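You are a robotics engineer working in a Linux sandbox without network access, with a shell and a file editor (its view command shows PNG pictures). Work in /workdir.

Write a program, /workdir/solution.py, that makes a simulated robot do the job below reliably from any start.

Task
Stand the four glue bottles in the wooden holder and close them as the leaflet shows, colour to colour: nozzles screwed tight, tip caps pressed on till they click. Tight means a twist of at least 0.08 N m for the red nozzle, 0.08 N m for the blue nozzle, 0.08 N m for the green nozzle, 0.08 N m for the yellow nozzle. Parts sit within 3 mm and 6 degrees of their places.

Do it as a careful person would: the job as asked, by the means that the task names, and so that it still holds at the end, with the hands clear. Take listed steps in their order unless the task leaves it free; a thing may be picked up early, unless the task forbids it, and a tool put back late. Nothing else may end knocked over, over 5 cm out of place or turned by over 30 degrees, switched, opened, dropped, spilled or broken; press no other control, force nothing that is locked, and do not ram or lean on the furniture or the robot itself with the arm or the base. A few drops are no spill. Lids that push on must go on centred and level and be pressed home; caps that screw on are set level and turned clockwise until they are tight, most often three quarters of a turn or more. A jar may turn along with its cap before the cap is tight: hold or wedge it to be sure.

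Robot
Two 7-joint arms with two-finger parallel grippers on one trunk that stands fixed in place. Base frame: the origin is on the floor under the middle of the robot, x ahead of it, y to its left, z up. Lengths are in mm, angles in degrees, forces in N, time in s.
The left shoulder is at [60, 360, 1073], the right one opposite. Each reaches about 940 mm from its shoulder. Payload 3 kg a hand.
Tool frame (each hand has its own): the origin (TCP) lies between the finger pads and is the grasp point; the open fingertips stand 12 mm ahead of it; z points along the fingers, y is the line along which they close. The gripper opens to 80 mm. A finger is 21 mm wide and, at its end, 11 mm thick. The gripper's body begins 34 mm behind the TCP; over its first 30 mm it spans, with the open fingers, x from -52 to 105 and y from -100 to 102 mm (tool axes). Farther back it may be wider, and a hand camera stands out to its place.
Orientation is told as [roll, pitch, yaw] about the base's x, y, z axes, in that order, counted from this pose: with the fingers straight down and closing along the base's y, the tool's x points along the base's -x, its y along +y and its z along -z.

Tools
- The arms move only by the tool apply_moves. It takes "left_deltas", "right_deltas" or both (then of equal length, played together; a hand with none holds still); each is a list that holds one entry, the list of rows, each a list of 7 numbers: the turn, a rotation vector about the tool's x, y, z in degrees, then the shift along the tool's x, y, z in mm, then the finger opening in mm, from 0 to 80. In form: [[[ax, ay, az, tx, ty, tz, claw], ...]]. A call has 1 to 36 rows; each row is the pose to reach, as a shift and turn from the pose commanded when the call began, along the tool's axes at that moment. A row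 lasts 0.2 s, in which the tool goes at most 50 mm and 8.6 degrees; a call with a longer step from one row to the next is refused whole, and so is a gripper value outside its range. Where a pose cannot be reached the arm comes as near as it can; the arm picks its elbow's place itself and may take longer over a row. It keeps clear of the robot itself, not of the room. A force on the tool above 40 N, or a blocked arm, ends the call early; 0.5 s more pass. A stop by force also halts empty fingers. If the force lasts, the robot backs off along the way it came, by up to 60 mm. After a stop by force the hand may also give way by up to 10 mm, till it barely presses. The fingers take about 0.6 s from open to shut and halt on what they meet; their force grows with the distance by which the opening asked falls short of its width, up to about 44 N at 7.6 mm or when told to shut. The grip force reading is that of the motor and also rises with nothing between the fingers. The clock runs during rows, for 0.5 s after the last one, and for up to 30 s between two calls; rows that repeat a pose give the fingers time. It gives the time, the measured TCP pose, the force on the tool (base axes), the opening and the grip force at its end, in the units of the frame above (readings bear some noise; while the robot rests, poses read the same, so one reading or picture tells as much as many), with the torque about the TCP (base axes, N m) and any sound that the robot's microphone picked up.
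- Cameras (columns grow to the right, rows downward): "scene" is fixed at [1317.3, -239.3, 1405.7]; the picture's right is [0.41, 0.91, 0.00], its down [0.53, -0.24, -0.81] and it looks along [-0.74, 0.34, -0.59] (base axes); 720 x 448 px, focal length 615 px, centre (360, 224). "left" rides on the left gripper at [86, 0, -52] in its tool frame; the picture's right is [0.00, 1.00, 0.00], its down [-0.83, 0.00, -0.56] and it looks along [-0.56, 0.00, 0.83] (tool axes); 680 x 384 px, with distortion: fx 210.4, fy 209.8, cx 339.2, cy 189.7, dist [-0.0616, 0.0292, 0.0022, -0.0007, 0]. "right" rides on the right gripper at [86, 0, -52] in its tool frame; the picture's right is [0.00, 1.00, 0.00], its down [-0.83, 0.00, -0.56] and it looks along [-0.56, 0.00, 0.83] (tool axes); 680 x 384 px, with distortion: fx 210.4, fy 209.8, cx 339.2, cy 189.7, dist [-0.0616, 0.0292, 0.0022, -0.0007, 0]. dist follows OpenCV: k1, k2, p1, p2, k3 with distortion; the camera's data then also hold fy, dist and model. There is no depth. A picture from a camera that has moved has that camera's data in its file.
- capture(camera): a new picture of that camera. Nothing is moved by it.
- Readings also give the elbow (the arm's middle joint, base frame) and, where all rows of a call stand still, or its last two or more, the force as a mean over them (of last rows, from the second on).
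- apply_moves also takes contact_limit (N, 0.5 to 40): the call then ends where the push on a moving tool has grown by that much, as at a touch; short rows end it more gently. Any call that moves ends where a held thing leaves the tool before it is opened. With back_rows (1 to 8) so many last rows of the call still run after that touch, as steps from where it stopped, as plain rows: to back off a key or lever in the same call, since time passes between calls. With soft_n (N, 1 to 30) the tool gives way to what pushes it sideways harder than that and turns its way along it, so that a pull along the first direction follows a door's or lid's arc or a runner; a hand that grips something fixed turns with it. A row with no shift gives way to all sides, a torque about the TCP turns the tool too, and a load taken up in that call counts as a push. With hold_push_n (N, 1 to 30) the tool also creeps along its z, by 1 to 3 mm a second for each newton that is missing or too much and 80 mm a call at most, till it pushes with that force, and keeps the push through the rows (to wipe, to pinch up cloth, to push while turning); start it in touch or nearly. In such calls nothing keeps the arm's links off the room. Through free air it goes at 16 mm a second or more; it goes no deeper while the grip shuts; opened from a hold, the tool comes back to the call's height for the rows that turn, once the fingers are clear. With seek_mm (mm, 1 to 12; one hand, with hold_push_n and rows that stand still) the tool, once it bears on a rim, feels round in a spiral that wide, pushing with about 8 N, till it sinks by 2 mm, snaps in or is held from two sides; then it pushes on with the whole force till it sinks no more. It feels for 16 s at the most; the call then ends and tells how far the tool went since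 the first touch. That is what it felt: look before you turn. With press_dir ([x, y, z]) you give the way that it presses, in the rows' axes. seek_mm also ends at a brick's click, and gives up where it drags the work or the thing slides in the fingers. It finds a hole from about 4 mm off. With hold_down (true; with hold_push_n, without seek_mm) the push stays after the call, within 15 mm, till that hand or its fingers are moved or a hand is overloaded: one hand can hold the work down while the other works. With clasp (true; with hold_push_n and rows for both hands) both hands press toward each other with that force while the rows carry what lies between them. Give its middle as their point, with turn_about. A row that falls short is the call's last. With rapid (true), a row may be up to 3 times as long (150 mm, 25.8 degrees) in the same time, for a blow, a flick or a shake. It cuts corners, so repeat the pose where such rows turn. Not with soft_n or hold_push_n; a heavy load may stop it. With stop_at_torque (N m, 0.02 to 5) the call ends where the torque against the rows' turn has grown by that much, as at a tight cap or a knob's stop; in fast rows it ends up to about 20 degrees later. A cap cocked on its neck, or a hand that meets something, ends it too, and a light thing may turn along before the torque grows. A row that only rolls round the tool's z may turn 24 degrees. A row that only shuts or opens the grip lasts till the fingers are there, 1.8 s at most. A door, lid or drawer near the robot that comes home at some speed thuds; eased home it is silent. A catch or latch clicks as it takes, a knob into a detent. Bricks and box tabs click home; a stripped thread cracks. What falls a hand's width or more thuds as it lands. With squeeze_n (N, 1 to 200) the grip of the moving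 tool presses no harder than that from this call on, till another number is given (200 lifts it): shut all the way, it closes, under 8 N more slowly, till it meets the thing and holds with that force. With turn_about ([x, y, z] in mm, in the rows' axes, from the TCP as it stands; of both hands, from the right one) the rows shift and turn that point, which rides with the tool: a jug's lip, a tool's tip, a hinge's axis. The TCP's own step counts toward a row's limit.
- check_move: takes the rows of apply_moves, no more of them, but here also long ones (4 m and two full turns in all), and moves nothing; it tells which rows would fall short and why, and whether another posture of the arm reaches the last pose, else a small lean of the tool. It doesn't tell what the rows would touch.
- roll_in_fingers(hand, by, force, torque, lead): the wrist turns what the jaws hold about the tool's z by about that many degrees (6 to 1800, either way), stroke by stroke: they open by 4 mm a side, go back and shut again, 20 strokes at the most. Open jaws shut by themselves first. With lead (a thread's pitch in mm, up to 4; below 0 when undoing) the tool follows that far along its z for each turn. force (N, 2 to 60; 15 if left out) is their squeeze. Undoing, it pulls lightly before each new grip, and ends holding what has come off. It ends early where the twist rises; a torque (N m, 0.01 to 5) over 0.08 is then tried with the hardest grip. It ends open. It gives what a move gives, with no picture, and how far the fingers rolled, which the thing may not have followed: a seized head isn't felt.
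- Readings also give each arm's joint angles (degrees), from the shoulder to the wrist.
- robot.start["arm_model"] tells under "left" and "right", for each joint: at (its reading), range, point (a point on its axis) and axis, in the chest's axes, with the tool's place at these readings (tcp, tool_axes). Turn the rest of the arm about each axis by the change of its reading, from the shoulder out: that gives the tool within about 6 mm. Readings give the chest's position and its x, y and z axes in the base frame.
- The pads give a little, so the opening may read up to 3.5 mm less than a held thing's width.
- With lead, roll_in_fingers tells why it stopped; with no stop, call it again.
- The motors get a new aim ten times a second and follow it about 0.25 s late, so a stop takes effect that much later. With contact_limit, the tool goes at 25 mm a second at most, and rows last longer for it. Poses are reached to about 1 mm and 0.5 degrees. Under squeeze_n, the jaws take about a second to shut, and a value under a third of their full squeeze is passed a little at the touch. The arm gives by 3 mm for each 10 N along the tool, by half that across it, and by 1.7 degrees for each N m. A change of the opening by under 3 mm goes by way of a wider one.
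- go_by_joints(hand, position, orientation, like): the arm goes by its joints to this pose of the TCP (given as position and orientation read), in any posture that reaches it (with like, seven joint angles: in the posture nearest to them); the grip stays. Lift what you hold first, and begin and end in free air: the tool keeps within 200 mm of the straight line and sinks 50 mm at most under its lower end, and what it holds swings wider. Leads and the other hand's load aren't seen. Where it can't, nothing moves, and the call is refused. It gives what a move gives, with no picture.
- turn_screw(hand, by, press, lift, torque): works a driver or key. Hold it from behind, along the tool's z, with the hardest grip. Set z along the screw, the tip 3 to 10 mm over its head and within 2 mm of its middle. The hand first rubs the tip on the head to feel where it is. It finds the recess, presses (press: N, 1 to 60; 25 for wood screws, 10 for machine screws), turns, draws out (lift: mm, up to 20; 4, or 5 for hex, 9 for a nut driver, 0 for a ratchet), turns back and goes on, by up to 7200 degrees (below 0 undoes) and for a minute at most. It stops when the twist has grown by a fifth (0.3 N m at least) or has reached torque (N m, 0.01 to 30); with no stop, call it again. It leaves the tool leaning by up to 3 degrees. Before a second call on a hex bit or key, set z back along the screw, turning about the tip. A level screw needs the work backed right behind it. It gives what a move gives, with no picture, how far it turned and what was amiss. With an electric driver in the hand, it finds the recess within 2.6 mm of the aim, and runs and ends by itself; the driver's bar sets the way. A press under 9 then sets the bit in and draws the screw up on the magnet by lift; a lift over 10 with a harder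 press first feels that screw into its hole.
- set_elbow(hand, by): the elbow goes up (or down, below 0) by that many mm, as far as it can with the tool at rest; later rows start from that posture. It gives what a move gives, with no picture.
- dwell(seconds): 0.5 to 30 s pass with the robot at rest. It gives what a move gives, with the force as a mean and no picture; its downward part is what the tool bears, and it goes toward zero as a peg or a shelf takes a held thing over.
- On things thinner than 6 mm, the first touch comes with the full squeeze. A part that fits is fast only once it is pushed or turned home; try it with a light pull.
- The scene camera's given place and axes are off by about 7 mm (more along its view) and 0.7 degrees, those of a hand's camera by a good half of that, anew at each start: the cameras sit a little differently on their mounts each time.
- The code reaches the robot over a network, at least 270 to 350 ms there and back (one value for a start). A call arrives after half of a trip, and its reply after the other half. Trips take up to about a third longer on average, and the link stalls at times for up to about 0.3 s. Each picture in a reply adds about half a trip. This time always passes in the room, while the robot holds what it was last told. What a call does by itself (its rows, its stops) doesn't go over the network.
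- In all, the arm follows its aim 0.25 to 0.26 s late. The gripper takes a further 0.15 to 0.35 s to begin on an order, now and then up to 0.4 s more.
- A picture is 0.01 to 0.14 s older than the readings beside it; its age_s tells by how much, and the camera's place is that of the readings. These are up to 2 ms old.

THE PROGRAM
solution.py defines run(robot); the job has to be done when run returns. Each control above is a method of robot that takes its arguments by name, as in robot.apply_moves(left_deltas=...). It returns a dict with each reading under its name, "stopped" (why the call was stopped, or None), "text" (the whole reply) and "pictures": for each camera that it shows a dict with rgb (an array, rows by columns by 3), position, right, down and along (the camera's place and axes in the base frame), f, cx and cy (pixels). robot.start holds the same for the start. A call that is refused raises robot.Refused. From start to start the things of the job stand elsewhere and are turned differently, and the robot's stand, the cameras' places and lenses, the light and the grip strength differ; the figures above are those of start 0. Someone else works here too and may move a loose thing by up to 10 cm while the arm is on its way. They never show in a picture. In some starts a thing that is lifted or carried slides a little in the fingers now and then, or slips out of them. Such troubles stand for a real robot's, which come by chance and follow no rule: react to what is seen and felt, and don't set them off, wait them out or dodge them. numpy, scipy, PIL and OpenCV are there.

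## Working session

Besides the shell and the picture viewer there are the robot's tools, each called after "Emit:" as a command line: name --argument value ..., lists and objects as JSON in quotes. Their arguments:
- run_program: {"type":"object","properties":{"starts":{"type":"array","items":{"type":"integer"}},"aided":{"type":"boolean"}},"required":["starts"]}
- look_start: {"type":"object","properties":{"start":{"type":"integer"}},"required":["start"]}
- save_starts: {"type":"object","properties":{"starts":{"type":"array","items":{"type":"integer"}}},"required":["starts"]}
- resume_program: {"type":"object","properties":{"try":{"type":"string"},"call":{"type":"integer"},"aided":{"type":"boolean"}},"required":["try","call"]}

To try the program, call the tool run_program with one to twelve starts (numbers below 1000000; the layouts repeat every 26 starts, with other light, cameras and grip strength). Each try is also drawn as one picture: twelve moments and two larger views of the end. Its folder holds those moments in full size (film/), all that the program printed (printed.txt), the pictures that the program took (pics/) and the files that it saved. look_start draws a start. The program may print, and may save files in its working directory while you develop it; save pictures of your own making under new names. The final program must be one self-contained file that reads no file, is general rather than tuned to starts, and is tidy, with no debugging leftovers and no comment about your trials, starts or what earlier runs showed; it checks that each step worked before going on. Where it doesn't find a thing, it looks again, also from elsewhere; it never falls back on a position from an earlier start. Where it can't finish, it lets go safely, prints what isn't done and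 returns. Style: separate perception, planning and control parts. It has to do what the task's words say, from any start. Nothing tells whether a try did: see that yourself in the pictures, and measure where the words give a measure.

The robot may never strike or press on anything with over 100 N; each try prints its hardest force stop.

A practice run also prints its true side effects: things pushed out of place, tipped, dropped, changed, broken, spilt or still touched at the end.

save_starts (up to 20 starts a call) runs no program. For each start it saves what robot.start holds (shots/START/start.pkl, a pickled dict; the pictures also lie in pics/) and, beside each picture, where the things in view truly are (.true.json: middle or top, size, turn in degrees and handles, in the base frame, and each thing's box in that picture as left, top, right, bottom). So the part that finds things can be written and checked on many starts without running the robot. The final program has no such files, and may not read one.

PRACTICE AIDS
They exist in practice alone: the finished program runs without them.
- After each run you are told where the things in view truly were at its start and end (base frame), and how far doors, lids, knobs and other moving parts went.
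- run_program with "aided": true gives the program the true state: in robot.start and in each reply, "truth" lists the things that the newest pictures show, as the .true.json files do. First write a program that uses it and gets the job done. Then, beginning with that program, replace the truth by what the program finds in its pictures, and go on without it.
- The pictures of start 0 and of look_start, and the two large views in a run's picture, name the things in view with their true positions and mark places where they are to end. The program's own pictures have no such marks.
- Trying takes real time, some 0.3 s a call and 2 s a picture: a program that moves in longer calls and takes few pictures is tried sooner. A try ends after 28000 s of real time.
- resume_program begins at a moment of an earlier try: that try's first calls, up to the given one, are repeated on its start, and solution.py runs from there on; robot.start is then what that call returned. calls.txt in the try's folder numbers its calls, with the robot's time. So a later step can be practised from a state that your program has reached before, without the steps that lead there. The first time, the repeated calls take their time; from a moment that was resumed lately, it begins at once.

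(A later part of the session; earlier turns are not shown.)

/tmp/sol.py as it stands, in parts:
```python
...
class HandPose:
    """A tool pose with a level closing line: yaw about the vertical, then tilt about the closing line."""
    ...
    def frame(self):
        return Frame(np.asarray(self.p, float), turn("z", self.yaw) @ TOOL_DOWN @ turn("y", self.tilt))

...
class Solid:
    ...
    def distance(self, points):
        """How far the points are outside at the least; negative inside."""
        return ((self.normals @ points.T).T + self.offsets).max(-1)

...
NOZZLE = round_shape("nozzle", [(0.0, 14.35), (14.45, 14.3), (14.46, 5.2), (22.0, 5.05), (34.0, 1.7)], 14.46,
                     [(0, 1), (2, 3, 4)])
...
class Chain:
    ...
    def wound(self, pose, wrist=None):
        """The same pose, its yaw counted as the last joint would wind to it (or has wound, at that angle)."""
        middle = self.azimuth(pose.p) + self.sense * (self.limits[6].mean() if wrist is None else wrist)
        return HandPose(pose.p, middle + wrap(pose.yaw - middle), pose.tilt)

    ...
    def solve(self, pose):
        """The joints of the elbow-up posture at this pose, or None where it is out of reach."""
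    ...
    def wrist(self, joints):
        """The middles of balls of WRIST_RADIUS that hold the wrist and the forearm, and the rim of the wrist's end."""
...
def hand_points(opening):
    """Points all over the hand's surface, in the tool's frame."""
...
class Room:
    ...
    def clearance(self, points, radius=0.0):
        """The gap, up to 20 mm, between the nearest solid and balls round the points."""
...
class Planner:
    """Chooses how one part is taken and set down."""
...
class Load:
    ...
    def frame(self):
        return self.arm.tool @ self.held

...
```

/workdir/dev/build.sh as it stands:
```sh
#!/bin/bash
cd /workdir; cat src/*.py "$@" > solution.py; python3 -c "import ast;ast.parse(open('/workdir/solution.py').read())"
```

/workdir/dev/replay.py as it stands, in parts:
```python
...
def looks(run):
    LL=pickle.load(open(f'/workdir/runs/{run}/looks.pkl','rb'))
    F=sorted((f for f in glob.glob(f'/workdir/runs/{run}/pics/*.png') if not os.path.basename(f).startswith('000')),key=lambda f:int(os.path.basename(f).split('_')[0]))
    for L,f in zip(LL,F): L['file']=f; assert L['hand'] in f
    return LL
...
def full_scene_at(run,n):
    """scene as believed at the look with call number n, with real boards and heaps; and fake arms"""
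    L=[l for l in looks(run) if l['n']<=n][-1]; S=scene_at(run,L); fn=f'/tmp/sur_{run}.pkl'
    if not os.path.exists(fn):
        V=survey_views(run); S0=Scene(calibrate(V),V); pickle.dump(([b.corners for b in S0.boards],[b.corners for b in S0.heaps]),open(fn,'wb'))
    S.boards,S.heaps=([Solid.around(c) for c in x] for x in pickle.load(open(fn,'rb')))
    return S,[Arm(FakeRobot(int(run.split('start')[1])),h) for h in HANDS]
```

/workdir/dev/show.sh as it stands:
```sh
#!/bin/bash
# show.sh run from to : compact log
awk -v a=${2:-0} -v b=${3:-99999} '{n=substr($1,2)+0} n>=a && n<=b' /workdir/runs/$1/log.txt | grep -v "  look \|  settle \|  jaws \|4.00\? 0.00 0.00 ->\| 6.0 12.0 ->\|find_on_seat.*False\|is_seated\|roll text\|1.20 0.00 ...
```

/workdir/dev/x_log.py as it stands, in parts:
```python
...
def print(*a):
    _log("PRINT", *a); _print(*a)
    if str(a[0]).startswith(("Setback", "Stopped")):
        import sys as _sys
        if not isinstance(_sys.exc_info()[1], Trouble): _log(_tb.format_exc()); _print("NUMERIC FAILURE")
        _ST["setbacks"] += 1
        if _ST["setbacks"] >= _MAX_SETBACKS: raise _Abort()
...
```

```bash
cd /workdir; dev/build.sh; cat dev/x_log.py dev/brief.sh dev/x_fling.py dev/x_drop.py; ls runs | tail -30; free -m; nproc
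```

```text
import pickle as _pk, time as _tm, traceback as _tb, json as _js
np.set_printoptions(precision=1, suppress=True, linewidth=200)
_ST = {"w": None, "n": 0, "pics": [], "setbacks": 0, "t": 0}
_MAX_SETBACKS = 12
def _f(x):
    if isinstance(x, Frame): return f"F{x.p}y{x.yaw:.0f}l{x.lean:.1f}"
    if isinstance(x, HandPose): return f"H{x.p}y{x.yaw:.0f}t{x.tilt:.1f}"
    if isinstance(x, Fit): return f"fit {_f(x.frame)} a{x.agreement:.2f} n{sum(t.sought for t in x.traces)}"
    if isinstance(x, Grasp): return f"G{_f(x.pose)}w{x.width:.0f}"
    if isinstance(x, Arm): return x.hand
    if isinstance(x, Move): return f"M {x.cost:.1f} {_f(x.arm)} {_f(x.grasp)} seat {_f(x.seats[0]) if x.seats else None}"
    if isinstance(x, View): return "view"
    if isinstance(x, Drag): return "drag"
    if isinstance(x, float): return f"{x:.2f}" if abs(x) < 1.3 else f"{x:.1f}"
    if isinstance(x, (tuple, list)): return "(" + ",".join(map(_f, x[:4])) + ")"
    return str(x)
def _log(*a):
    with open("log.txt", "a") as f: f.write(f"#{_ST['n']} " + " ".join(map(str, a)) + "\n")
def _true(part):
    for t in _ST.get("truth") or []:
        if t["name"].replace("-labelled glue", "") == str(part):
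            return f"TRUE {t['centre'][0]:.0f} {t['centre'][1]:.0f} {t['foot_top_z'][0]:.0f} y{t['yaw']:.0f} t{t['tilt']}"
    return ""
def _wrap(cls, name, post=None, pre=False):
    fn = getattr(cls, name, None)
    if fn is None: return
    def w(self, *a, **k):
        if pre: _log(">", name, *[_f(x) for x in a if not isinstance(x, list)], f"t={_ST['t']}")
        t = _tm.process_time()
        r = fn(self, *a, **k)
        if not pre: _log("  ", name, *[_f(x) for x in a if not isinstance(x, (View, list))], "->", _f(r), post(self, a, r) if post else "", f"[{_tm.process_time()-t:.1f}s]" if _tm.process_time()-t > 1 else "")
        return r
    setattr(cls, name, w)
_arm = lambda s, a, r: f"| {s.tool.p} F{s.read('force')} op{s.opening} gf{s.read('grip_force')} {s.reply.get('heard') or ''} {(s.reply['stopped'] or '')[:110 if 'roll' in s.reply['text'] else 17]}"
for _n in ("lower", "jaws", "roll", "settle"): _wrap(Arm, _n, _arm)
for _n in ("assemble", "seek", "recover", "put_down", "lower_to_table", "screw_tight", "press_from_above", "set_on", "grip", "move_aside", "inspect", "drag"): _wrap(Worker, _n, pre=True)
for _n in ("refit", "find", "best_pose", "find_on_seat", "is_seated"): _wrap(Scene, _n, lambda s, a, r: _true(a[0]))
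_wrap(Scene, "measure_seat")
_wrap(Scene, "in_hand", lambda s, a, r: (f"world {_f(a[2].tool @ r)} " if r else "") + _true(a[0]))
_wrap(Planner, "dragging", lambda s, a, r: f"{r.arm.hand} {_f(r.pose)} {r.shift}" if r else "")
_take = Worker.take
def _take2(self, part, aside):
    try: return _take(self, part, aside)
    finally: _log("   took", part, _f(self.move) if self.move else None)
Worker.take = _take2
_look = Arm.look
def _look2(self):
    v = _look(self)
    w = _ST["w"]
    _ST["pics"].append(dict(n=_ST["n"], hand=self.hand, tool=(v.tool.p, v.tool.R), opening=v.opening, error=self.mount.error.change, given=(self.mount.given.p, self.mount.given.R),
        holder=(w.scene.holder.frame.p, w.scene.holder.frame.yaw, w.scene.holder.order) if w.scene else None,
        parts={str(p): (p.frame.p, p.frame.R, p.placed) for p in w.scene.parts.values() if p.frame} if w.scene else None,
        load=(str(w.load.part), w.load.held.p, w.load.held.R) if w.load else None, truth=_ST.get("truth")))
    _pk.dump(_ST["pics"], open("looks.pkl", "wb"))
    _log("   look", self.hand, v.tool.p, "q", self.read("joint angles").round())
    return v
Arm.look = _look2
_init = Worker.__init__
def _init2(self, robot):
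    _init(self, robot); _ST["w"] = self
Worker.__init__ = _init2
class _Spy:
    def __init__(s, r): s._r = r; s.start = r.start; s.Refused = r.Refused
    def __getattr__(s, n):
        fn = getattr(s._r, n)
        def w(**k):
            try: r = fn(**k)
            except s.Refused as e:
                _log("   !! REFUSED", n, str(k)[:200], e); raise
            _ST["n"] += 1; _ST["t"] = r.get("time_s", _ST["t"])
            if n == "capture": _ST["truth"] = r.get("truth")
            elif n == "roll_in_fingers": _log("   roll text:", {x: r[x] for x in r if not x.startswith(("left", "right", "chest", "text", "pictures", "truth"))})
            elif r.get("stopped") and ("contact_limit" not in k or "changed by as much" not in r["stopped"]) or r.get("heard"): _log("   !!", n, "t", r["time_s"], r.get("heard"), r["stopped"])
            return r
        return w
_run = run
_print = print
class _Abort(BaseException): pass
def print(*a):
    _log("PRINT", *a); _print(*a)
    if str(a[0]).startswith(("Setback", "Stopped")):
        import sys as _sys
        if not isinstance(_sys.exc_info()[1], Trouble): _log(_tb.format_exc()); _print("NUMERIC FAILURE")
        _ST["setbacks"] += 1
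        if _ST["setbacks"] >= _MAX_SETBACKS: raise _Abort()
def run(robot):
    try: _run(_Spy(robot))
    except _Abort: _print("aborted")
    except Exception:
        _log(_tb.format_exc()); _print(_tb.format_exc()[-600:])
#!/bin/bash
/workdir/dev/show.sh "$1" ${2:-27} ${3:-99999} ${4:-170} | grep -v "1.00 -> fit\|refit\| find \|> recover\|> set_on\|-> (0.55,None).*t90 *$"

# ---- dev only: drop one nozzle and one cap from a tilted hand near the holder; skip the other colours
_MAX_SETBACKS = 10
_travel = Worker.travel
_dropped = []
def _travel2(self, arm, goal):
    if "rng" not in _ST: _ST["rng"] = np.random.default_rng(int(arm.robot.start["pictures"]["left"]["rgb"].sum() % 100000))
    rng = _ST["rng"]
    if self.load and self.load.part.shape is not BOTTLE and self.load.part not in _dropped:
        _dropped.append(self.load.part); S = self.scene; H = S.holder.frame
        for _ in range(300):
            spot = H((rng.uniform(-140, 140), rng.choice([-1, 1]) * rng.uniform(60, 100), rng.uniform(60, 110)))
            pose = arm.chain.wound(HandPose(spot, rng.uniform(0, 360), arm.pose.tilt + rng.choice([-1, 1]) * rng.uniform(50, 70)))
            if abs(pose.tilt) < 75 and Planner(S, self.load.part).pose_cost(arm.chain, pose, 50.0) < 3 and min(s.distance(spot * (1, 1, 0) + 745 * UP) for s in S.solids()) > 15: break
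        _travel(self, arm, pose)
        _log("DROP", self.load.part, _f(self.load.frame))
        arm.jaws(min(self.load.grasp.width + 6, 80)); arm.jaws(0.0, squeeze_n=30)
        raise Trouble("dropped on purpose")
    _travel(self, arm, goal)
Worker.travel = _travel2
_next = Agenda.next_step
def _next2(self):
    if "chosen" not in _ST:
        _ST["chosen"] = COLOURS[int(self.arms[0].robot.start["pictures"]["left"]["rgb"].sum() % 4)]
        for p in self.scene.parts.values():
            if p.shape is not BOTTLE and p.colour != _ST["chosen"]: p.setbacks = 99
    return _next(self)
Agenda.next_step = _next2

# ---- dev only: drop things on purpose
_DROP = dict(shapes=(BOTTLE,), chance=0.8, most=4, stop_stage=1)
_MAX_SETBACKS = 12
_travel = Worker.travel
_dropped = []
def _travel2(self, arm, goal):
    if "rng" not in _ST: _ST["rng"] = np.random.default_rng(int(abs(arm.robot.start["left_force"][0] * 1e3) + arm.robot.start["pictures"]["left"]["rgb"].sum() % 100000))
    rng = _ST["rng"]
    if self.load and self.load.part.shape in _DROP["shapes"] and self.load.part not in _dropped:
        _dropped.append(self.load.part)
        if rng.random() < _DROP["chance"] and _ST.setdefault("drops", 0) < _DROP["most"]:
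            _ST["drops"] += 1
            load = [self.load.held(solid.corners) for solid in self.load.part.shape.solids]
            above, *others = route(self.scene, arm.chain, arm.pose, goal, load)
            how = rng.choice(3, p=(0.6, 0.3, 0.1))
            if how == 0: arm.go(arm.pose.towards(above, rng.uniform(0.6, 1.0)))
            elif how == 1: arm.go(above); arm.swing(above.towards(others[0], rng.uniform(0.1, 0.9)))
            else: _travel(self, arm, goal)
            _log("DROP", self.load.part, how, _f(self.load.frame))
            arm.jaws(min(self.load.grasp.width + 6, 80)); arm.jaws(0.0, squeeze_n=30)
            raise Trouble("dropped on purpose")
    _travel(self, arm, goal)
Worker.travel = _travel2
_next = Agenda.next_step
def _next2(self):
    r = _next(self)
    if r and r[0] == "assemble" and r[1].stage >= _DROP["stop_stage"]:
        _log("BELIEF", *[f"{p}:{_f(p.frame)}" for p in self.scene.parts.values()]); _print("stage done"); raise _Abort()
    return r
Agenda.next_step = _next2
026_start5
026_start9
027_start44
027_start49
027_start50
027_start51
027_start52
027_start53
027_start54
027_start55
027_start56
027_start57
028_start52
029_start56
030_start1
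030_start13
030_start14
030_start17
030_start2
030_start22
030_start6
030_start9
031_start10
031_start12
031_start15
031_start19
031_start23
031_start3
031_start5
031_start8
               total        used        free      shared  buff/cache   available
Mem:            3987         291        3780          13          78        3695
Swap:              0           0           0
2
```

```bash
cd /workdir; for s in 19 10; do echo "=== $s"; cat runs/031_start$s/printed.txt | tail -30; done; dev/brief.sh 031_start19 | cut -c1-220 | tail -90
```

```text
=== 19
Setback: dropped on purpose.
Setback: there is no way to grasp the blue nozzle.
Setback: the hand met something over the blue nozzle.
Setback: the hand met something over the blue nozzle.
Setback: the hand met something over the blue nozzle.
Setback: the blue nozzle cannot be set down as it is held.
Setback: the hand met something over the blue nozzle.
Setback: dropped on purpose.
Not done: red nozzle, green nozzle, yellow nozzle, red tip cap, green tip cap, yellow tip cap.
=== 10
Setback: the yellow bottle has slid out of its grasp.
Setback: dropped on purpose.
Setback: dropped on purpose.
Setback: the hand met something over the green tip cap.
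Setback: the seat of the green tip cap is not as expected.
Not done: red nozzle, blue nozzle, yellow nozzle, red tip cap, blue tip cap, yellow tip cap.
#241 took blue nozzle M 6.2 left GH[455.6 37.7 757.5]y-90t37.5w29 seat F[483.8 160.3 850. ]y90l0.0
#241 PRINT Setback: the hand met something over the blue nozzle.
#243 > seek blue nozzle t=630.4
#257 best_pose blue nozzle [455.5 46.5 754.3] 280.0 -> (0.80,F[455.3 47.1 755.9]y21l92.2) TRUE 456 29 737 y-180 t90 [1.6s]
#257 > assemble blue nozzle t=655.5
#262 > grip right blue nozzle GH[455.1 37.6 755.5]y90t0.0w29 t=681.5
#264 lower 755.5 3.0 5.0 -> False | [455.5 37.2 755.1] F[0.8 0.4 0.5] op44.1 gf0.0 
#266 took blue nozzle M 1.0 right GH[455.4 38.1 755.5]y90t0.0w29 seat F[455.6 46.7 740. ]y0l90.0
#266 > put_down t=690.1
#268 in_hand blue nozzle F[-9.4 0. -0.8]y-111l87.8 -> F[-9.4 0.7 -0.2]y-111l87.8 world F[455.4 46.3 769.8]y0l90.0 TRUE 456 29 751 y179 t88 
#270 lower 746.5 1.5 5.0 -> True | [457. 36.9 755.7] F[0.2 0.3 0. ] op27.9 gf27.0 row 6 
#277 > grip left blue nozzle GH[455.6 37.1 757.5]y-90t35.0w29 t=709.7
#279 lower 757.5 3.0 5.0 -> True | [456.5 36. 760.9] F[ 0. -0.6 1.7] op43.5 gf0.0 row 13 
#279 took blue nozzle M 10.7 left GH[455.6 37.7 757.5]y-90t35.0w29 seat F[483.7 160.3 850. ]y89l0.0
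#279 PRINT Setback: the hand met something over the blue nozzle.
#281 > seek blue nozzle t=718.6
#295 best_pose blue nozzle [455.6 46.1 754.3] 280.0 -> (0.80,F[455.4 46.6 755.4]y149l91.0) TRUE 456 29 737 y179 t90 [1.2s]
#295 > assemble blue nozzle t=743.7
#300 > grip right blue nozzle GH[455.4 37.4 755.6]y90t7.5w29 t=770.5
#302 lower 755.6 3.0 5.0 -> False | [455.2 37.5 755.7] F[0.5 0.7 0.7] op44.0 gf0.0 
#304 took blue nozzle M 1.0 right GH[455.5 37.6 755.6]y91t7.5w29 seat F[455.6 46.7 740. ]y0l90.0
#304 > put_down t=779.1
#306 in_hand blue nozzle F[-8.9 0. -0.9]y169l81.3 -> F[-8.8 0.6 -1.6]y169l81.3 world F[455.2 46.1 770.6]y-174l89.8 TRUE 456 29 752 y180 t89 
#308 lower 746.1 1.5 5.0 -> True | [456.7 37.8 755.3] F[ 0.5 -0.3 -0.4] op27.7 gf26.7 row 6 
#315 > grip left blue nozzle GH[455.6 37.7 757.5]y-90t37.5w29 t=798.2
#317 lower 757.5 3.0 5.0 -> True | [455.6 37.5 762.4] F[-0.2 0.1 1.1] op43.9 gf0.0 row 13 
#317 took blue nozzle M 15.7 left GH[455.6 37.7 757.5]y-90t37.5w29 seat F[483.5 160.3 850. ]y90l0.0
#317 PRINT Setback: the hand met something over the blue nozzle.
#319 > seek blue nozzle t=806.9
#333 best_pose blue nozzle [455.6 46.7 754.4] 280.0 -> (0.82,F[455.6 47.4 755.5]y176l90.4) TRUE 456 30 737 y180 t90 [1.3s]
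#333 > assemble blue nozzle t=832.1
#338 > grip right blue nozzle GH[455.5 38. 755.4]y90t0.0w29 t=855.2
#340 lower 755.4 3.0 5.0 -> False | [454.9 38.3 754.7] F[ 0.1 -0.4 0.6] op43.8 gf0.1 
#342 took blue nozzle M 1.1 right GH[455.6 38.4 755.4]y90t0.0w29 seat F[455.6 46.7 740. ]y0l90.0
#342 > put_down t=863.7
#342 PRINT Setback: the blue nozzle cannot be set down as it is held.
#344 > put_down t=866.6
#344 > lower_to_table t=866.6
#348 lower 752.0 2.0 5.0 -> True | [456.2 37.7 754.3] F[-0.3 -0.4 -0.5] op27.4 gf27.2 row 32 
#350 > seek blue nozzle t=882.5
#364 best_pose blue nozzle [456.2 37. 755. ] 280.0 -> (0.75,F[456.2 43.8 753.6]y-34l73.2) TRUE 456 30 737 y180 t90 [2.5s]
#379 best_pose blue nozzle [514.9 159.8 740. ] 280.0 -> (0.94,F[455.8 46.7 754.3]y-3l89.4) TRUE 456 30 737 y180 t90 [1.2s]
#379 > assemble blue nozzle t=940.6
#383 > grip left blue nozzle GH[455.8 37.5 757.5]y-90t35.0w29 t=953.9
#385 lower 757.5 3.0 5.0 -> True | [456.4 36.7 761. ] F[ 1.2 -0.2 0.5] op43.8 gf0.0 row 13 
#385 took blue nozzle M 19.7 left GH[455.8 37.7 757.5]y-90t35.0w29 seat F[483.8 160.2 850. ]y91l0.0
#385 PRINT Setback: the hand met something over the blue nozzle.
#387 > seek blue nozzle t=962.9
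#401 best_pose blue nozzle [455.8 46.5 754.3] 280.0 -> (0.83,F[455.8 47.4 755.4]y175l90.9) TRUE 456 30 737 y180 t90 [1.7s]
#401 > assemble blue nozzle t=988.2
#405 > grip left blue nozzle GH[455.6 29.1 755.6]y-90t7.5w29 t=1015.5
#408 lower 755.6 3.0 5.0 -> False | [455.6 29.2 755.8] F[-0.3 -0.5 -0.9] op44.0 gf0.0 
#410 took blue nozzle M 2.8 left GH[455.9 29.4 755.6]y-90t7.5w29 seat F[455.6 46.7 740. ]y0l90.0
#410 > put_down t=1025.6
#414 in_hand blue nozzle F[17.7 0.1 2.8]y-125l96.6 -> F[17.8 -0. 1.9]y-125l96.6 world F[448.4 43.2 771.5]y-136l90.1 TRUE 461 31 753 y-136 t89 
#416 lower 746.2 1.5 5.0 -> True | [461.8 31.2 755.6] F[ 0.3 -0.6 0.1] op28.1 gf28.8 row 5 
#422 > grip left blue nozzle GH[462.1 30.8 757.5]y-45t37.5w29 t=1046.0
#424 lower 757.5 3.0 5.0 -> False | [462.2 30.6 756.7] F[-0.3 0.3 0.1] op44.0 gf0.1 
#426 took blue nozzle M 5.4 left GH[461.7 31.3 757.5]y-45t37.5w29 seat F[483.6 160.2 850. ]y90l0.0
#430 in_hand blue nozzle F[13. 0.1 12.9]y-165l127.5 -> F[12.5 -0.2 12.5]y-165l127.5 world F[483.6 159.9 870.1]y-99l0.4 TRUE 484 160 869 y168 t0 
#430 measure_seat blue nozzle -> F[483.3 160.5 850. ]y89l0.0 
#435 lower 860.6 1.5 5.0 -> True | [483.9 162.4 868.4] F[ 0.3 -0.1 0.4] op27.6 gf27.4 row 6 
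#437 > screw_tight blue nozzle t=1075.6
#444 lower 867.2 3.0 5.0 -> False | [484. 160.2 867.6] F[ 0.1 0.7 -0.6] op43.9 gf0.0 
#445 roll 1100.0 -> the twist at the wrist rose to the torque asked for | [482.6 160.5 862.9] F[ 0.1 0.3 -0.2] op43.9 gf0.0 the twist at the wrist rose to the torque aske
#448 > assemble blue tip cap t=1152.0
#452 > grip left blue tip cap GH[523.3 284.4 756. ]y45t7.5w16 t=1160.3
#454 lower 756.0 3.0 5.0 -> False | [523.9 284.3 754.9] F[1. 0.5 0.5] op31.9 gf0.1 
#456 took blue tip cap M 1.5 left GH[523.1 284.2 756. ]y45t7.5w16 seat F[483.5 160.2 860.2]y91l0.0
#459 DROP blue tip cap F[448.9 244.8 842.4]y-151l63.0
#461 PRINT Setback: dropped on purpose.
#464 > seek blue tip cap t=1187.8
#478 best_pose blue tip cap [448.6 256.8 848.6] 280.0 -> (0.96,F[455.3 311.3 751.5]y-50l97.9) TRUE 460 323 737 y157 t90 
#478 > assemble blue tip cap t=1216.2
#482 > grip left blue tip cap GH[462.3 327.8 756.4]y67t15.0w16 t=1237.0
#484 lower 756.4 3.0 5.0 -> False | [462. 327.8 755.7] F[ 0.3 -0.1 0.3] op31.7 gf0.1 
#486 took blue tip cap M 2.0 left GH[462.2 327.7 756.4]y67t15.0w16 seat F[446.1 46.9 740. ]y45l90.0
#486 > put_down t=1245.4
#490 in_hand blue tip cap F[16.1 -0. 8.6]y-114l97.1 -> F[16.1 -0.1 8.4]y-114l97.1 world F[446.5 46.3 764.2]y-135l90.0 TRUE 456 37 750 y50 t82 
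#492 lower 746.6 1.5 5.0 -> True | [458.5 34.8 757. ] F[0.1 0.3 0.5] op15.3 gf35.6 row 5 
#498 > grip left blue tip cap GH[461.2 33.3 757.5]y-45t37.5w16 t=1265.8
#500 lower 757.5 3.0 5.0 -> False | [461. 33.1 757.7] F[ 0.1 -0.3 0.7] op32.4 gf0.0 
#502 took blue tip cap M 3.7 left GH[458.8 34.1 757.5]y-45t37.5w16 seat F[483.2 160.3 860.9]y91l0.0
#506 in_hand blue tip cap F[ 8.6 -0. 18.4]y-155l127.3 -> F[ 9.7 0.1 19.3]y-155l127.3 world F[483.6 160. 894.3]y-135l0.0 TRUE 484 161 894 y-3 t1 
#506 measure_seat blue tip cap -> F[483.3 160.9 860.6]y92l0.0 
#509 lower 873.0 1.5 5.0 -> True | [487.5 168.8 879.5] F[-0.6 1.1 1. ] op15.3 gf36.2 row 18 
#510 !! apply_moves t 1293.6 snap row 7 (left hand): the force on the tool changed by as much as was asked; the commanded pose now lies on the row's line, as far along as
#510 lower 867.5 1.00 14.0 -> True | [487.3 168.3 878.4] F[-0.2 -0.5 0.5] op15.3 gf36.2 snap row 7 
#513 > inspect t=1297.0
#523 PRINT Not done: red nozzle, green nozzle, yellow nozzle, red tip cap, green tip cap, yellow tip cap.
```

```bash
cd /workdir; dev/brief.sh 031_start19 | cut -c1-220 | sed -n 1,200p | grep -n "DROP" ; grep -n "^#23[5-9]\|^#24[0-1]\|^#27[4-9]" runs/031_start19/log.txt | cut -c1-220; ls runs/031_start19 runs/031_start19/film; cat dev/r2.py | head -40; cat dev/replay.py
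```

```text
32:#111 DROP blue nozzle F[378.9 226.6 838.2]y79l65.1
139:#459 DROP blue tip cap F[448.9 244.8 842.4]y-151l63.0
264:#238    look left [455.4  39.3 803.1] q [ 46.  34.   0. 113. -28.  66. -24.]
265:#238    refit blue nozzle F[455.6  46.7 754.3]y-0l90.0 4.0 -> fit F[455.4  46.2 754.3]y0l90.0 a0.75 n59 TRUE 456 29 737 y-180 t90 
266:#238 > grip left blue nozzle GH[455.5  37.5 757.5]y-90t37.5w29 t=620.0
267:#240    settle H[455.5  37.5 794.5]y-90t37.5 1.20 -> None | [455.3  37.4 794.4] F[-0.4  0.  -0.1] op43.9 gf0.0   
268:#241    lower 757.5 3.0 5.0 -> True | [455.3  36.4 763.1] F[-0.6 -0.3  0.3] op43.9 gf0.0  stopped in row 13 
269:#241    took blue nozzle M 6.2 left GH[455.6  37.7 757.5]y-90t37.5w29 seat F[483.8 160.3 850. ]y90l0.0
270:#241 PRINT Setback: the hand met something over the blue nozzle.
271:#241 > recover t=627.1
306:#277    look left [455.9  37.4 802. ] q [ 45.  33.   1. 114. -27.  63. -25.]
307:#277    refit blue nozzle F[455.6  46.7 754.3]y-0l90.0 4.0 -> fit F[455.7  45.4 754.3]y-1l90.0 a0.73 n56 TRUE 456 29 737 y179 t90 
308:#277 > grip left blue nozzle GH[455.6  37.1 757.5]y-90t35.0w29 t=709.7
309:#278    settle H[455.6  37.1 794.5]y-90t35.0 1.20 -> None | [456.   37.4 794.6] F[-0.3  0.2  0.9] op43.5 gf0.2   
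310:#279    lower 757.5 3.0 5.0 -> True | [456.5  36.  760.9] F[ 0.  -0.6  1.7] op43.5 gf0.0  stopped in row 13 
311:#279    took blue nozzle M 10.7 left GH[455.6  37.7 757.5]y-90t35.0w29 seat F[483.7 160.3 850. ]y89l0.0
312:#279 PRINT Setback: the hand met something over the blue nozzle.
313:#279 > recover t=715.2
runs/031_start19:
calls.txt
film
film.png
log.txt
looks.pkl
pics
printed.txt
solution.py

runs/031_start19/film:
00_0s.png
01_39s.png
02_98s.png
03_126s.png
04_177s.png
05_248s.png
06_406s.png
07_570s.png
08_804s.png
09_948s.png
10_1149s.png
11_1321s.png
from replay import *
np.set_printoptions(precision=1,suppress=True,linewidth=200)
run,n,shape,col=sys.argv[1],int(sys.argv[2]),dict(n=NOZZLE,c=CAP,b=BOTTLE)[sys.argv[3]],sys.argv[4]
S,arms=full_scene_at(run,n)
p=S.parts[shape,col]; print(p.frame.p,p.frame.R[:,2],p.frame.lean,S.holder.frame.inverse(p.frame.p))
pl=Planner(S,p)
t=time.time(); m=pl.carrying(arms); print('grasp',m.cost,m.grasp and (m.grasp.pose.p,m.grasp.pose.yaw,m.grasp.pose.tilt),time.time()-t)
for g in grasps(p,S.table,15):
    pts=g.pose.frame(hand_points(g.opening)); held=g.pose.frame.inverse@p.frame; hand=hand_points(g.opening)
    print(g.pose.p,round(g.pose.yaw),g.pose.tilt,'room %.1f'%pl.room.clearance(pts),'table %.1f'%(pts[:,2].min()-S.table),'held %.1f'%min(s.distance(held.inverse(hand[hand[:,2]>-70])).min() for s in shape.solids),[round(a.chain.ease(a.chain.wound(g.pose))) for a in arms],[round(float(pl.pose_cost(a.chain,a.chain.wound(g.pose),g.opening,held)),1) for a in arms],'stand',round(standing_tilt(held)))
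t=time.time(); m=pl.next_move(arms,False); print('next',m and (m.cost,m.grasp.pose.tilt,m.seats[0].p,m.seats[0].lean),time.time()-t)
from load import *
def looks(run):
    LL=pickle.load(open(f'/workdir/runs/{run}/looks.pkl','rb'))
    F=sorted((f for f in glob.glob(f'/workdir/runs/{run}/pics/*.png') if not os.path.basename(f).startswith('000')),key=lambda f:int(os.path.basename(f).split('_')[0]))
    for L,f in zip(LL,F): L['file']=f; assert L['hand'] in f
    return LL
def look_view(run,L,mount=None):
    f=L['file']
    p=pic(f); tool=Frame(*L['tool'])
    if mount is None:
        mount=Mount(p,tool); mount.given=Frame(*L['given']); mount.error=Frame.step(L['error'])
    v=View(p,mount,tool,L['opening']); v.name=L['n']; v.hand=L['hand']; v.truth=L['truth']; return v
def survey_views(run):
    LL=[L for L in looks(run) if L['holder'] is None]; M={}; V=[]
    for L in LL:
        v=look_view(run,L,M.get(L['hand'])); M[L['hand']]=v.mount; V.append(v)
    first=[]
    for c in HANDS:
        p=pic(f'/workdir/runs/{run}/pics/000_{c}.png'); first.append(View(p,M[c],Frame(np.array(p['position'],float),Rotation.from_matrix(np.array([p['right'],p['down'],p['along']]).T).as_matrix())@M[c].given.inverse,80))
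    return first+V
def scene_at(run,L):
    S=Scene.__new__(Scene); hp,hy,order=L['holder']; S.holder=H=Holder(Frame.upright(*hp,hy),order); S.table=H.table
    S.parts={(sh,c):Part(sh,c) for sh in SHAPES for c in order}
    for p in S.parts.values():
        if str(p) in L['parts']: a,R,p.placed=L['parts'][str(p)]; p.frame=Frame(a,R); p.done=p.placed
    S.boards=[Solid.around(H.frame([(u,250+z*.6+w,z) for u in (-330,700) for z in (0,400) for w in (0,6)])).down_to(740)]
    S.heaps=[Solid.box((240,-170,0),(300,210,18)).at(H.frame)]
    S.standing_room=[a for a,R,pl in [l for l in looks(run) if l['parts']][0]['parts'].values()]
    return S
class FakeRobot:
    def __init__(s,n): s.start=start(n)
def full_scene_at(run,n):
    """scene as believed at the look with call number n, with real boards and heaps; and fake arms"""
    L=[l for l in looks(run) if l['n']<=n][-1]; S=scene_at(run,L); fn=f'/tmp/sur_{run}.pkl'
    if not os.path.exists(fn):
        V=survey_views(run); S0=Scene(calibrate(V),V); pickle.dump(([b.corners for b in S0.boards],[b.corners for b in S0.heaps]),open(fn,'wb'))
    S.boards,S.heaps=([Solid.around(c) for c in x] for x in pickle.load(open(fn,'rb')))
    return S,[Arm(FakeRobot(int(run.split('start')[1])),h) for h in HANDS]
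```

```bash
cd /workdir/dev; cat > s1.py <<'E'
from replay import *
np.set_printoptions(precision=1,suppress=True,linewidth=200)
run='031_start19'
S,arms=full_scene_at(run,238)
for p in S.parts.values(): print(p,p.frame and p.frame.p, p.placed)
print(S.holder.frame.p,S.holder.frame.yaw)
for h in S.heaps: print('heap',h.corners.min(0),h.corners.max(0))
p=S.parts[NOZZLE,'blue']; pl=Planner(S,p); a=arms[0]
for z,t,q in ((763.1,37.5,[46,34,0,113,-28,66,-24]),(760.9,35,None),(757.5,37.5,None)):
    pose=a.chain.wound(HandPose(np.array([455.3,36.9,z]),-90,t)); hp=hand_points(44.); pts=pose.frame(hp); j=a.chain.solve(pose)
    print(j, 'table',pts[:,2].min()-740,hp[pts[:,2].argmin()],'room',pl.room.clearance(pts),'heap',pl.heaps.clearance(pts),[ (pl.room.clearance(x,r),x[:,2].min()-r-740) for x,r in zip(a.chain.wrist(j),(54,0))])
    for k,s in enumerate(pl.room.solids):
        d=s.distance(pts)
        if d.min()<20: print('  solid',k,s.corners.min(0),s.corners.max(0),d.min(),hp[d.argmin()],pts[d.argmin()])
    for s in p.solids:
        d=s.distance(pts); print('  own',d.min(),hp[d.argmin()])
L=[l for l in looks(run) if l['n']==238][0]; print(L['file'])
for t in L['truth']: print(t)
E
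python3 s1.py
```

```text
red bottle [418.8 160.  748. ] True
blue bottle [483.8 160.3 748. ] True
green bottle [546.9 160.4 748. ] True
yellow bottle [610.8 160.4 748. ] True
red nozzle [689.5   7.3 740. ] False
blue nozzle [455.6  46.7 754.3] False
green nozzle [388.1   7.8 740. ] False
yellow nozzle [335.6  77.3 740. ] False
red tip cap [720.3  73.3 740. ] False
blue tip cap [523.1 284.2 740. ] False
green tip cap [534.3   8.8 740. ] False
yellow tip cap [469.2 243.8 740. ] False
[514.9 159.8 740. ] 0.00904422737947579
heap [733.3 -18.1 740. ] [823.7 233.8 758.7]
heap [740.2 288.5 740. ] [822.8 372.7 758.5]
[ 46.8  38.9   0.  110.8 -28.   62.5 -22.9] table 8.10090705542666 [ -9. -33.  12.] room 2.7136942440629923 heap 20.0 [(20.0, np.float64(164.90976848187768)), (20.0, np.float64(158.548326088998))]
  solid 12 [373.7  -6.5 740. ] [402.4  22.2 754.5] 13.589327407078486 [-10. -46.  -4.] [409.3  26.5 760.2]
  solid 13 [382.9   2.6 740. ] [393.3  13.  774. ] 2.7136942440629923 [-13. -65. -25.] [390.3  11.4 775. ]
  solid 18 [526.1   0.7 740. ] [542.4  16.9 764.7] 13.36631796612312 [-25.  76. -34.] [531.3  -3.6 774.9]
  own 7.467926089971002 [ 0. 22. 12.]
  own 16.204075713075895 [ 0. 22. 12.]
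[ 46.2  38.1   0.  112.5 -27.5  59.3 -23.3] table 5.907987541372677 [ -9. -33.  12.] room 2.860402400155067 heap 20.0 [(20.0, np.float64(165.7817760377768)), (20.0, np.float64(159.94295143790282))]
  solid 12 [373.7  -6.5 740. ] [402.4  22.2 754.5] 13.518903170749354 [-10. -46.  -4.] [409.3  26.4 758.4]
  solid 13 [382.9   2.6 740. ] [393.3  13.  774. ] 2.860402400155067 [-13. -65. -25.] [390.3  11.9 773.9]
  solid 18 [526.1   0.7 740. ] [542.4  16.9 764.7] 12.670020103485626 [-25.  76. -34.] [531.3  -3.1 774.4]
  own 7.393646905088616 [-4. 22.  8.]
  own 16.1251776169928 [ 4. 22. 12.]
[ 46.8  39.7   0.  110.5 -28.1  62.1 -22.6] table 2.5009070554266373 [ -9. -33.  12.] room 1.2352942440629704 heap 20.0 [(20.0, np.float64(159.56216631142195)), (20.0, np.float64(153.30399489991066))]
  solid 12 [373.7  -6.5 740. ] [402.4  22.2 754.5] 9.908886412614265 [-33. -83. -34.] [372.3 -10.  764.4]
  solid 13 [382.9   2.6 740. ] [393.3  13.  774. ] 1.2352942440629704 [-13. -65. -25.] [390.3  11.4 769.4]
  solid 18 [526.1   0.7 740. ] [542.4  16.9 764.7] 9.138317966123054 [-25.  76. -34.] [531.3  -3.6 769.3]
  own 7.434231882480503 [ 9. 22. 12.]
  own 16.190165366786573 [ 4. 22.  8.]
/workdir/runs/031_start19/pics/280_left.png
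{'name': 'red-labelled glue bottle', 'centre': [419.0, 160.0, 801.0], 'size': [57.0, 30.0, 106.0], 'yaw': 90.0, 'tilt': 0, 'foot_top_z': [748.0, 854.0]}
{'name': 'blue-labelled glue bottle', 'centre': [484.0, 160.0, 801.0], 'size': [57.0, 30.0, 106.0], 'yaw': 90.0, 'tilt': 0, 'foot_top_z': [748.0, 854.0]}
{'name': 'green-labelled glue bottle', 'centre': [548.0, 161.0, 801.0], 'size': [57.0, 30.0, 106.0], 'yaw': -90.0, 'tilt': 0, 'foot_top_z': [748.0, 854.0]}
{'name': 'yellow-labelled glue bottle', 'centre': [611.0, 160.0, 801.0], 'size': [57.0, 30.0, 106.0], 'yaw': 90.0, 'tilt': 0, 'foot_top_z': [748.0, 854.0]}
{'name': 'red nozzle', 'centre': [689.0, 8.0, 757.0], 'size': [29.0, 29.0, 34.0], 'yaw': -158.0, 'tilt': 0, 'foot_top_z': [740.0, 774.0]}
{'name': 'red tip cap', 'centre': [720.0, 74.0, 752.0], 'size': [17.0, 17.0, 25.0], 'yaw': -50.0, 'tilt': 0, 'foot_top_z': [740.0, 765.0]}
{'name': 'blue nozzle', 'centre': [456.0, 29.0, 754.0], 'size': [29.0, 29.0, 34.0], 'yaw': -180.0, 'tilt': 90, 'foot_top_z': [737.0, 771.0]}
{'name': 'blue tip cap', 'centre': [523.0, 284.0, 752.0], 'size': [17.0, 17.0, 25.0], 'yaw': 10.0, 'tilt': 0, 'foot_top_z': [740.0, 765.0]}
{'name': 'green nozzle', 'centre': [388.0, 8.0, 757.0], 'size': [29.0, 29.0, 34.0], 'yaw': 35.0, 'tilt': 0, 'foot_top_z': [740.0, 774.0]}
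{'name': 'green tip cap', 'centre': [535.0, 9.0, 752.0], 'size': [17.0, 17.0, 25.0], 'yaw': 85.0, 'tilt': 0, 'foot_top_z': [740.0, 765.0]}
{'name': 'yellow nozzle', 'centre': [336.0, 78.0, 757.0], 'size': [29.0, 29.0, 34.0], 'yaw': -44.0, 'tilt': 0, 'foot_top_z': [740.0, 774.0]}
{'name': 'yellow tip cap', 'centre': [470.0, 244.0, 752.0], 'size': [17.0, 17.0, 25.0], 'yaw': 66.0, 'tilt': 0, 'foot_top_z': [740.0, 765.0]}
{'name': 'white pouch bundle', 'centre': [785.0, 45.0, 748.0], 'size': [54.0, 104.0, 16.0], 'yaw': 3.0, 'tilt': 0, 'foot_top_z': [740.0, 756.0]}
{'name': 'yellow pouch bundle', 'centre': [785.0, 180.0, 748.0], 'size': [54.0, 104.0, 16.0], 'yaw': -4.0, 'tilt': 0, 'foot_top_z': [740.0, 756.0]}
{'name': 'pink pouch bundle', 'centre': [785.0, 315.0, 748.0], 'size': [54.0, 104.0, 16.0], 'yaw': 2.0, 'tilt': 0, 'foot_top_z': [740.0, 756.0]}
```

View /workdir/runs/031_start19/film/08_804s.png

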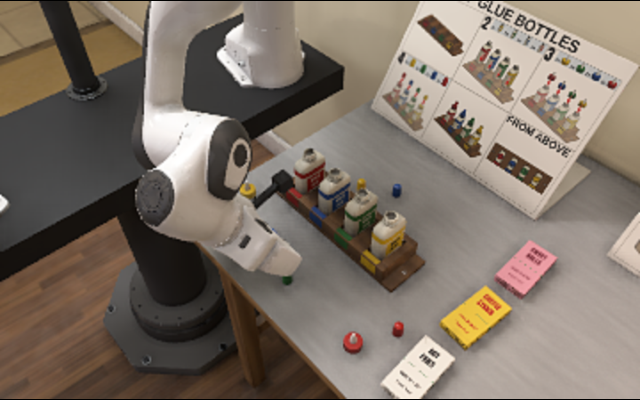

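```bash
cd /workdir; dev/brief.sh 031_start10 | cut -c1-200 | awk '/DROP green tip cap/{f=1} f' | head -48
```

```text
#198 DROP green tip cap F[ 539.5 -112. 802. ]y-56l53.0
#200 PRINT Setback: dropped on purpose.
#203 > seek green tip cap t=485.3
#218 best_pose green tip cap [ 531.9 -119.8 809.9] 280.0 -> (1.07,F[ 490.9 -180. 750.5]y11l94.5) TRUE 486 -168 737 y-157 t90 [1.1s]
#218 > assemble green tip cap t=513.9
#223 > grip left green tip cap GH[ 483.4 -162.6 755.2]y293t0.0w16 t=541.9
#225 lower 755.2 3.0 5.0 -> False | [ 483.4 -162.6 755.8] F[ 0. -0.4 -0.1] op32.2 gf0.1 
#227 took green tip cap M 4.0 left GH[ 483.5 -163.7 755.2]y294t0.0w16 seat F[390.5 -42.9 740.7]y0l90.0
#227 > put_down t=550.0
#231 in_hand green tip cap F[-18. 0. 5.3]y103l85.5 -> F[-17.9 0.1 4.8]y103l85.5 world F[380.6 -66.1 765.1]y-44l89.8 TRUE 389 -58 751 y123 t85 
#233 lower 747.1 1.5 5.0 -> True | [392.6 -53.9 756.9] F[0.4 0.2 0.3] op15.2 gf23.5 row 5 
#239 > grip left green tip cap GH[386.9 -59.7 758.2]y45t37.5w16 t=573.1
#241 lower 758.2 3.0 5.0 -> True | [386.3 -60.4 783.6] F[-1.8 -1.3 1.5] op32.3 gf0.0 row 7 
#241 took green tip cap M 5.7 left GH[387.4 -59.5 758.2]y45t37.5w16 seat F[604.8 -96.8 861. ]y45l0.0
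#241 PRINT Setback: the hand met something over the green tip cap.
#243 > seek green tip cap t=580.5
#258 best_pose green tip cap [380.5 -66. 748.9] 280.0 -> (1.10,F[379. -66.7 747.8]y-27l80.9) TRUE 389 -58 737 y135 t90 [1.6s]
#258 > assemble green tip cap t=608.4
#263 > grip left green tip cap GH[392.4 -54. 758. ]y224t-27.5w16 t=630.2
#266 lower 758.0 3.0 5.0 -> False | [392.1 -54.2 758.9] F[-0.4 -0.4 1.7] op32.3 gf0.0 
#268 took green tip cap M 5.5 left GH[391.9 -54.4 758. ]y224t-27.5w16 seat F[604.4 -97.1 861.3]y45l0.0
#273 in_hand green tip cap F[-10.4 0. 17.8]y37l126.3 -> F[-11.1 -0.1 21.1]y38l125.2 world F[606. -95.8 893.2]y20l1.3 TRUE 605 -97 894 y68 t9 
#273 measure_seat green tip cap -> None 
#273 PRINT Setback: the seat of the green tip cap is not as expected.
#275 > put_down t=651.9
#279 in_hand green tip cap F[-11.1 -0.1 21.1]y38l125.2 -> F[-18.4 -0.3 26.2]y38l125.2 world F[390.3 -56.7 748.2]y-39l0.2 TRUE 389 -56 758 y8 t8 
#281 in_hand green tip cap F[-18.4 -0.3 26.2]y38l125.2 -> F[-18.9 -0.3 26.5]y38l125.2 world F[390.4 -56.9 756.6]y-39l0.2 TRUE 389 -57 767 y8 t8 
#283 lower 763.5 1.5 5.0 -> False | [379.7 -54.2 763.8] F[ 0.1 -0.1 0. ] op15.3 gf23.1 
#283 > lower_to_table t=665.0
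#287 lower 752.7 2.0 5.0 -> True | [586. 93. 757.9] F[ 0.3 0. -0.4] op15.3 gf22.2 row 32 
#289 > seek green tip cap t=684.3
#303 best_pose green tip cap [571. 97.4 744.9] 280.0 -> (1.13,F[568.5 97.6 749. ]y-102l89.0) TRUE 581 94 737 y75 t90 [1.4s]
#303 > assemble green tip cap t=712.2
#307 > grip left green tip cap GH[585.8 92.8 758.2]y-15t37.5w16 t=725.1
#309 lower 758.2 3.0 5.0 -> False | [585.4 92.8 758.3] F[-0.4 -0.3 0.3] op32.1 gf0.0 
#311 took green tip cap M 5.8 left GH[585.8 92.8 758.2]y-15t37.5w16 seat F[605.3 -97.2 860.4]y45l0.0
#315 in_hand green tip cap F[ 8.3 -0. 18.1]y-154l128.4 -> F[ 8.1 -0. 17.9]y-154l128.4 world F[605.7 -96.5 894.8]y-92l0.2 TRUE 606 -97 894 y-53 t1 
#315 measure_seat green tip cap -> F[604.7 -95.5 860.5]y45l0.0 
#319 lower 870.9 1.5 5.0 -> True | [602.9 -87.1 877.6] F[-0.4 -0.7 1.8] op15.3 gf22.8 row 19 
#320 !! apply_moves t 754.1 snap row 10 (left hand): the force on the tool changed by as much as was asked; the commanded pose now lies on the row's line, as far along as
#320 lower 865.6 1.00 14.0 -> True | [603. -87.5 876.5] F[ 0.3 -0.2 0.4] op15.3 gf22.8 snap row 10 
#323 > inspect t=757.4
#334 PRINT Not done: red nozzle, blue nozzle, yellow nozzle, red tip cap, blue tip cap, yellow tip cap.
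```

```bash
cd /workdir; for s in 15 23; do echo == $s; grep -B9 -A2 "PRINT Setback: the.*\(not properly\|did not arrive\)" runs/031_start$s/log.txt | cut -c1-230; done
```

```text
== 15
#200    refit yellow tip cap F[621.9  54.2 749.7]y84l90.6 4.0 -> fit F[622.4  53.4 749.7]y84l90.6 a0.70 n43 TRUE 613 45 737 y-45 t90 
#200 > grip left yellow tip cap GH[609.5  41.  757.5]y-135t37.5w16 t=500.9
#201    settle H[609.5  41.  794.5]y-135t37.5 1.20 -> None | [609.8  40.6 794.1] F[ 0.2  0.  -0.8] op31.7 gf0.1   
#202    lower 757.5 3.0 5.0 -> False | [608.7  41.1 758. ] F[-0.3  0.3  0.3] op31.7 gf0.1   
#203    jaws 0.00 -> None | [608.7  41.2 758.2] F[0.9 1.2 0.1] op14.8 gf34.4   
#204    took yellow tip cap M 5.9 left GH[609.2  41.4 757.5]y-135t37.5w16 seat F[610.7 159.4 861. ]y91l0.0
#204 > set_on t=509.6
#208    look left [617.8 164.  914.3] q [   7.   44.    2.   80.   30.  100. -147.]
#208    in_hand yellow tip cap F[ 9.5  0.  17.9]y-179l127.0 -> None TRUE 610 159 896 y-126 t1 [1.9s]
#208 PRINT Setback: the yellow tip cap is not properly between the fingers.
#208 > recover t=517.7
#210 > put_down t=523.1
== 23
#211    best_pose blue tip cap [388.7 198.9 811.8] 280.0 -> (1.13,F[329.8 261.6 747.2]y43l89.6) TRUE 322 272 737 y-139 t90 [1.8s]
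#211    refit green nozzle F[498.6 194.3 738.6]y14l0.0 1.00 -> fit F[498.5 194.2 738.6]y14l0.0 a0.79 n101 TRUE 499 194 740 y-112 t0 
#211    refit red tip cap F[475.1  25.1 738.6]y10l0.0 1.00 -> fit F[474.9  24.9 738.6]y10l0.0 a0.97 n71 TRUE 475 25 740 y-22 t0 
#211    refit green tip cap F[554.1 211.4 738.6]y16l0.0 1.00 -> fit F[554.2 211.6 738.6]y16l0.0 a0.84 n57 TRUE 554 212 740 y-165 t0 
#211 > assemble blue tip cap t=525.0
#212    !! REFUSED go_by_joints {'hand': 'right', 'position': [323.9822772069261, 268.4100421363135, 942.3872479639585], 'orientation': [0.0, 35.000000000000014, 130.4271248134558], 'like': [75.21546745895803, 44.522018402268664, 
#213    !! REFUSED go_by_joints {'hand': 'right', 'position': [323.9822772069261, 268.4100421363135, 942.3872479639585], 'orientation': [0.0, 35.000000000000014, 130.4271248134558], 'like': [75.21546745895803, 44.522018402268664, 
#214    !! REFUSED go_by_joints {'hand': 'right', 'position': [323.9822772069261, 268.4100421363135, 942.3872479639585], 'orientation': [0.0, 35.000000000000014, 130.4271248134558], 'like': [75.21546745895803, 44.522018402268664, 
#215    took blue tip cap M 5.5 right GH[324.  268.4 756.1]y130t35.0w16 seat F[432.9 109.1 858.9]y90l0.0
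#215 PRINT Setback: the right hand did not arrive (out of reach).
#215 > recover t=547.3
#217 > seek blue tip cap t=550.7
```

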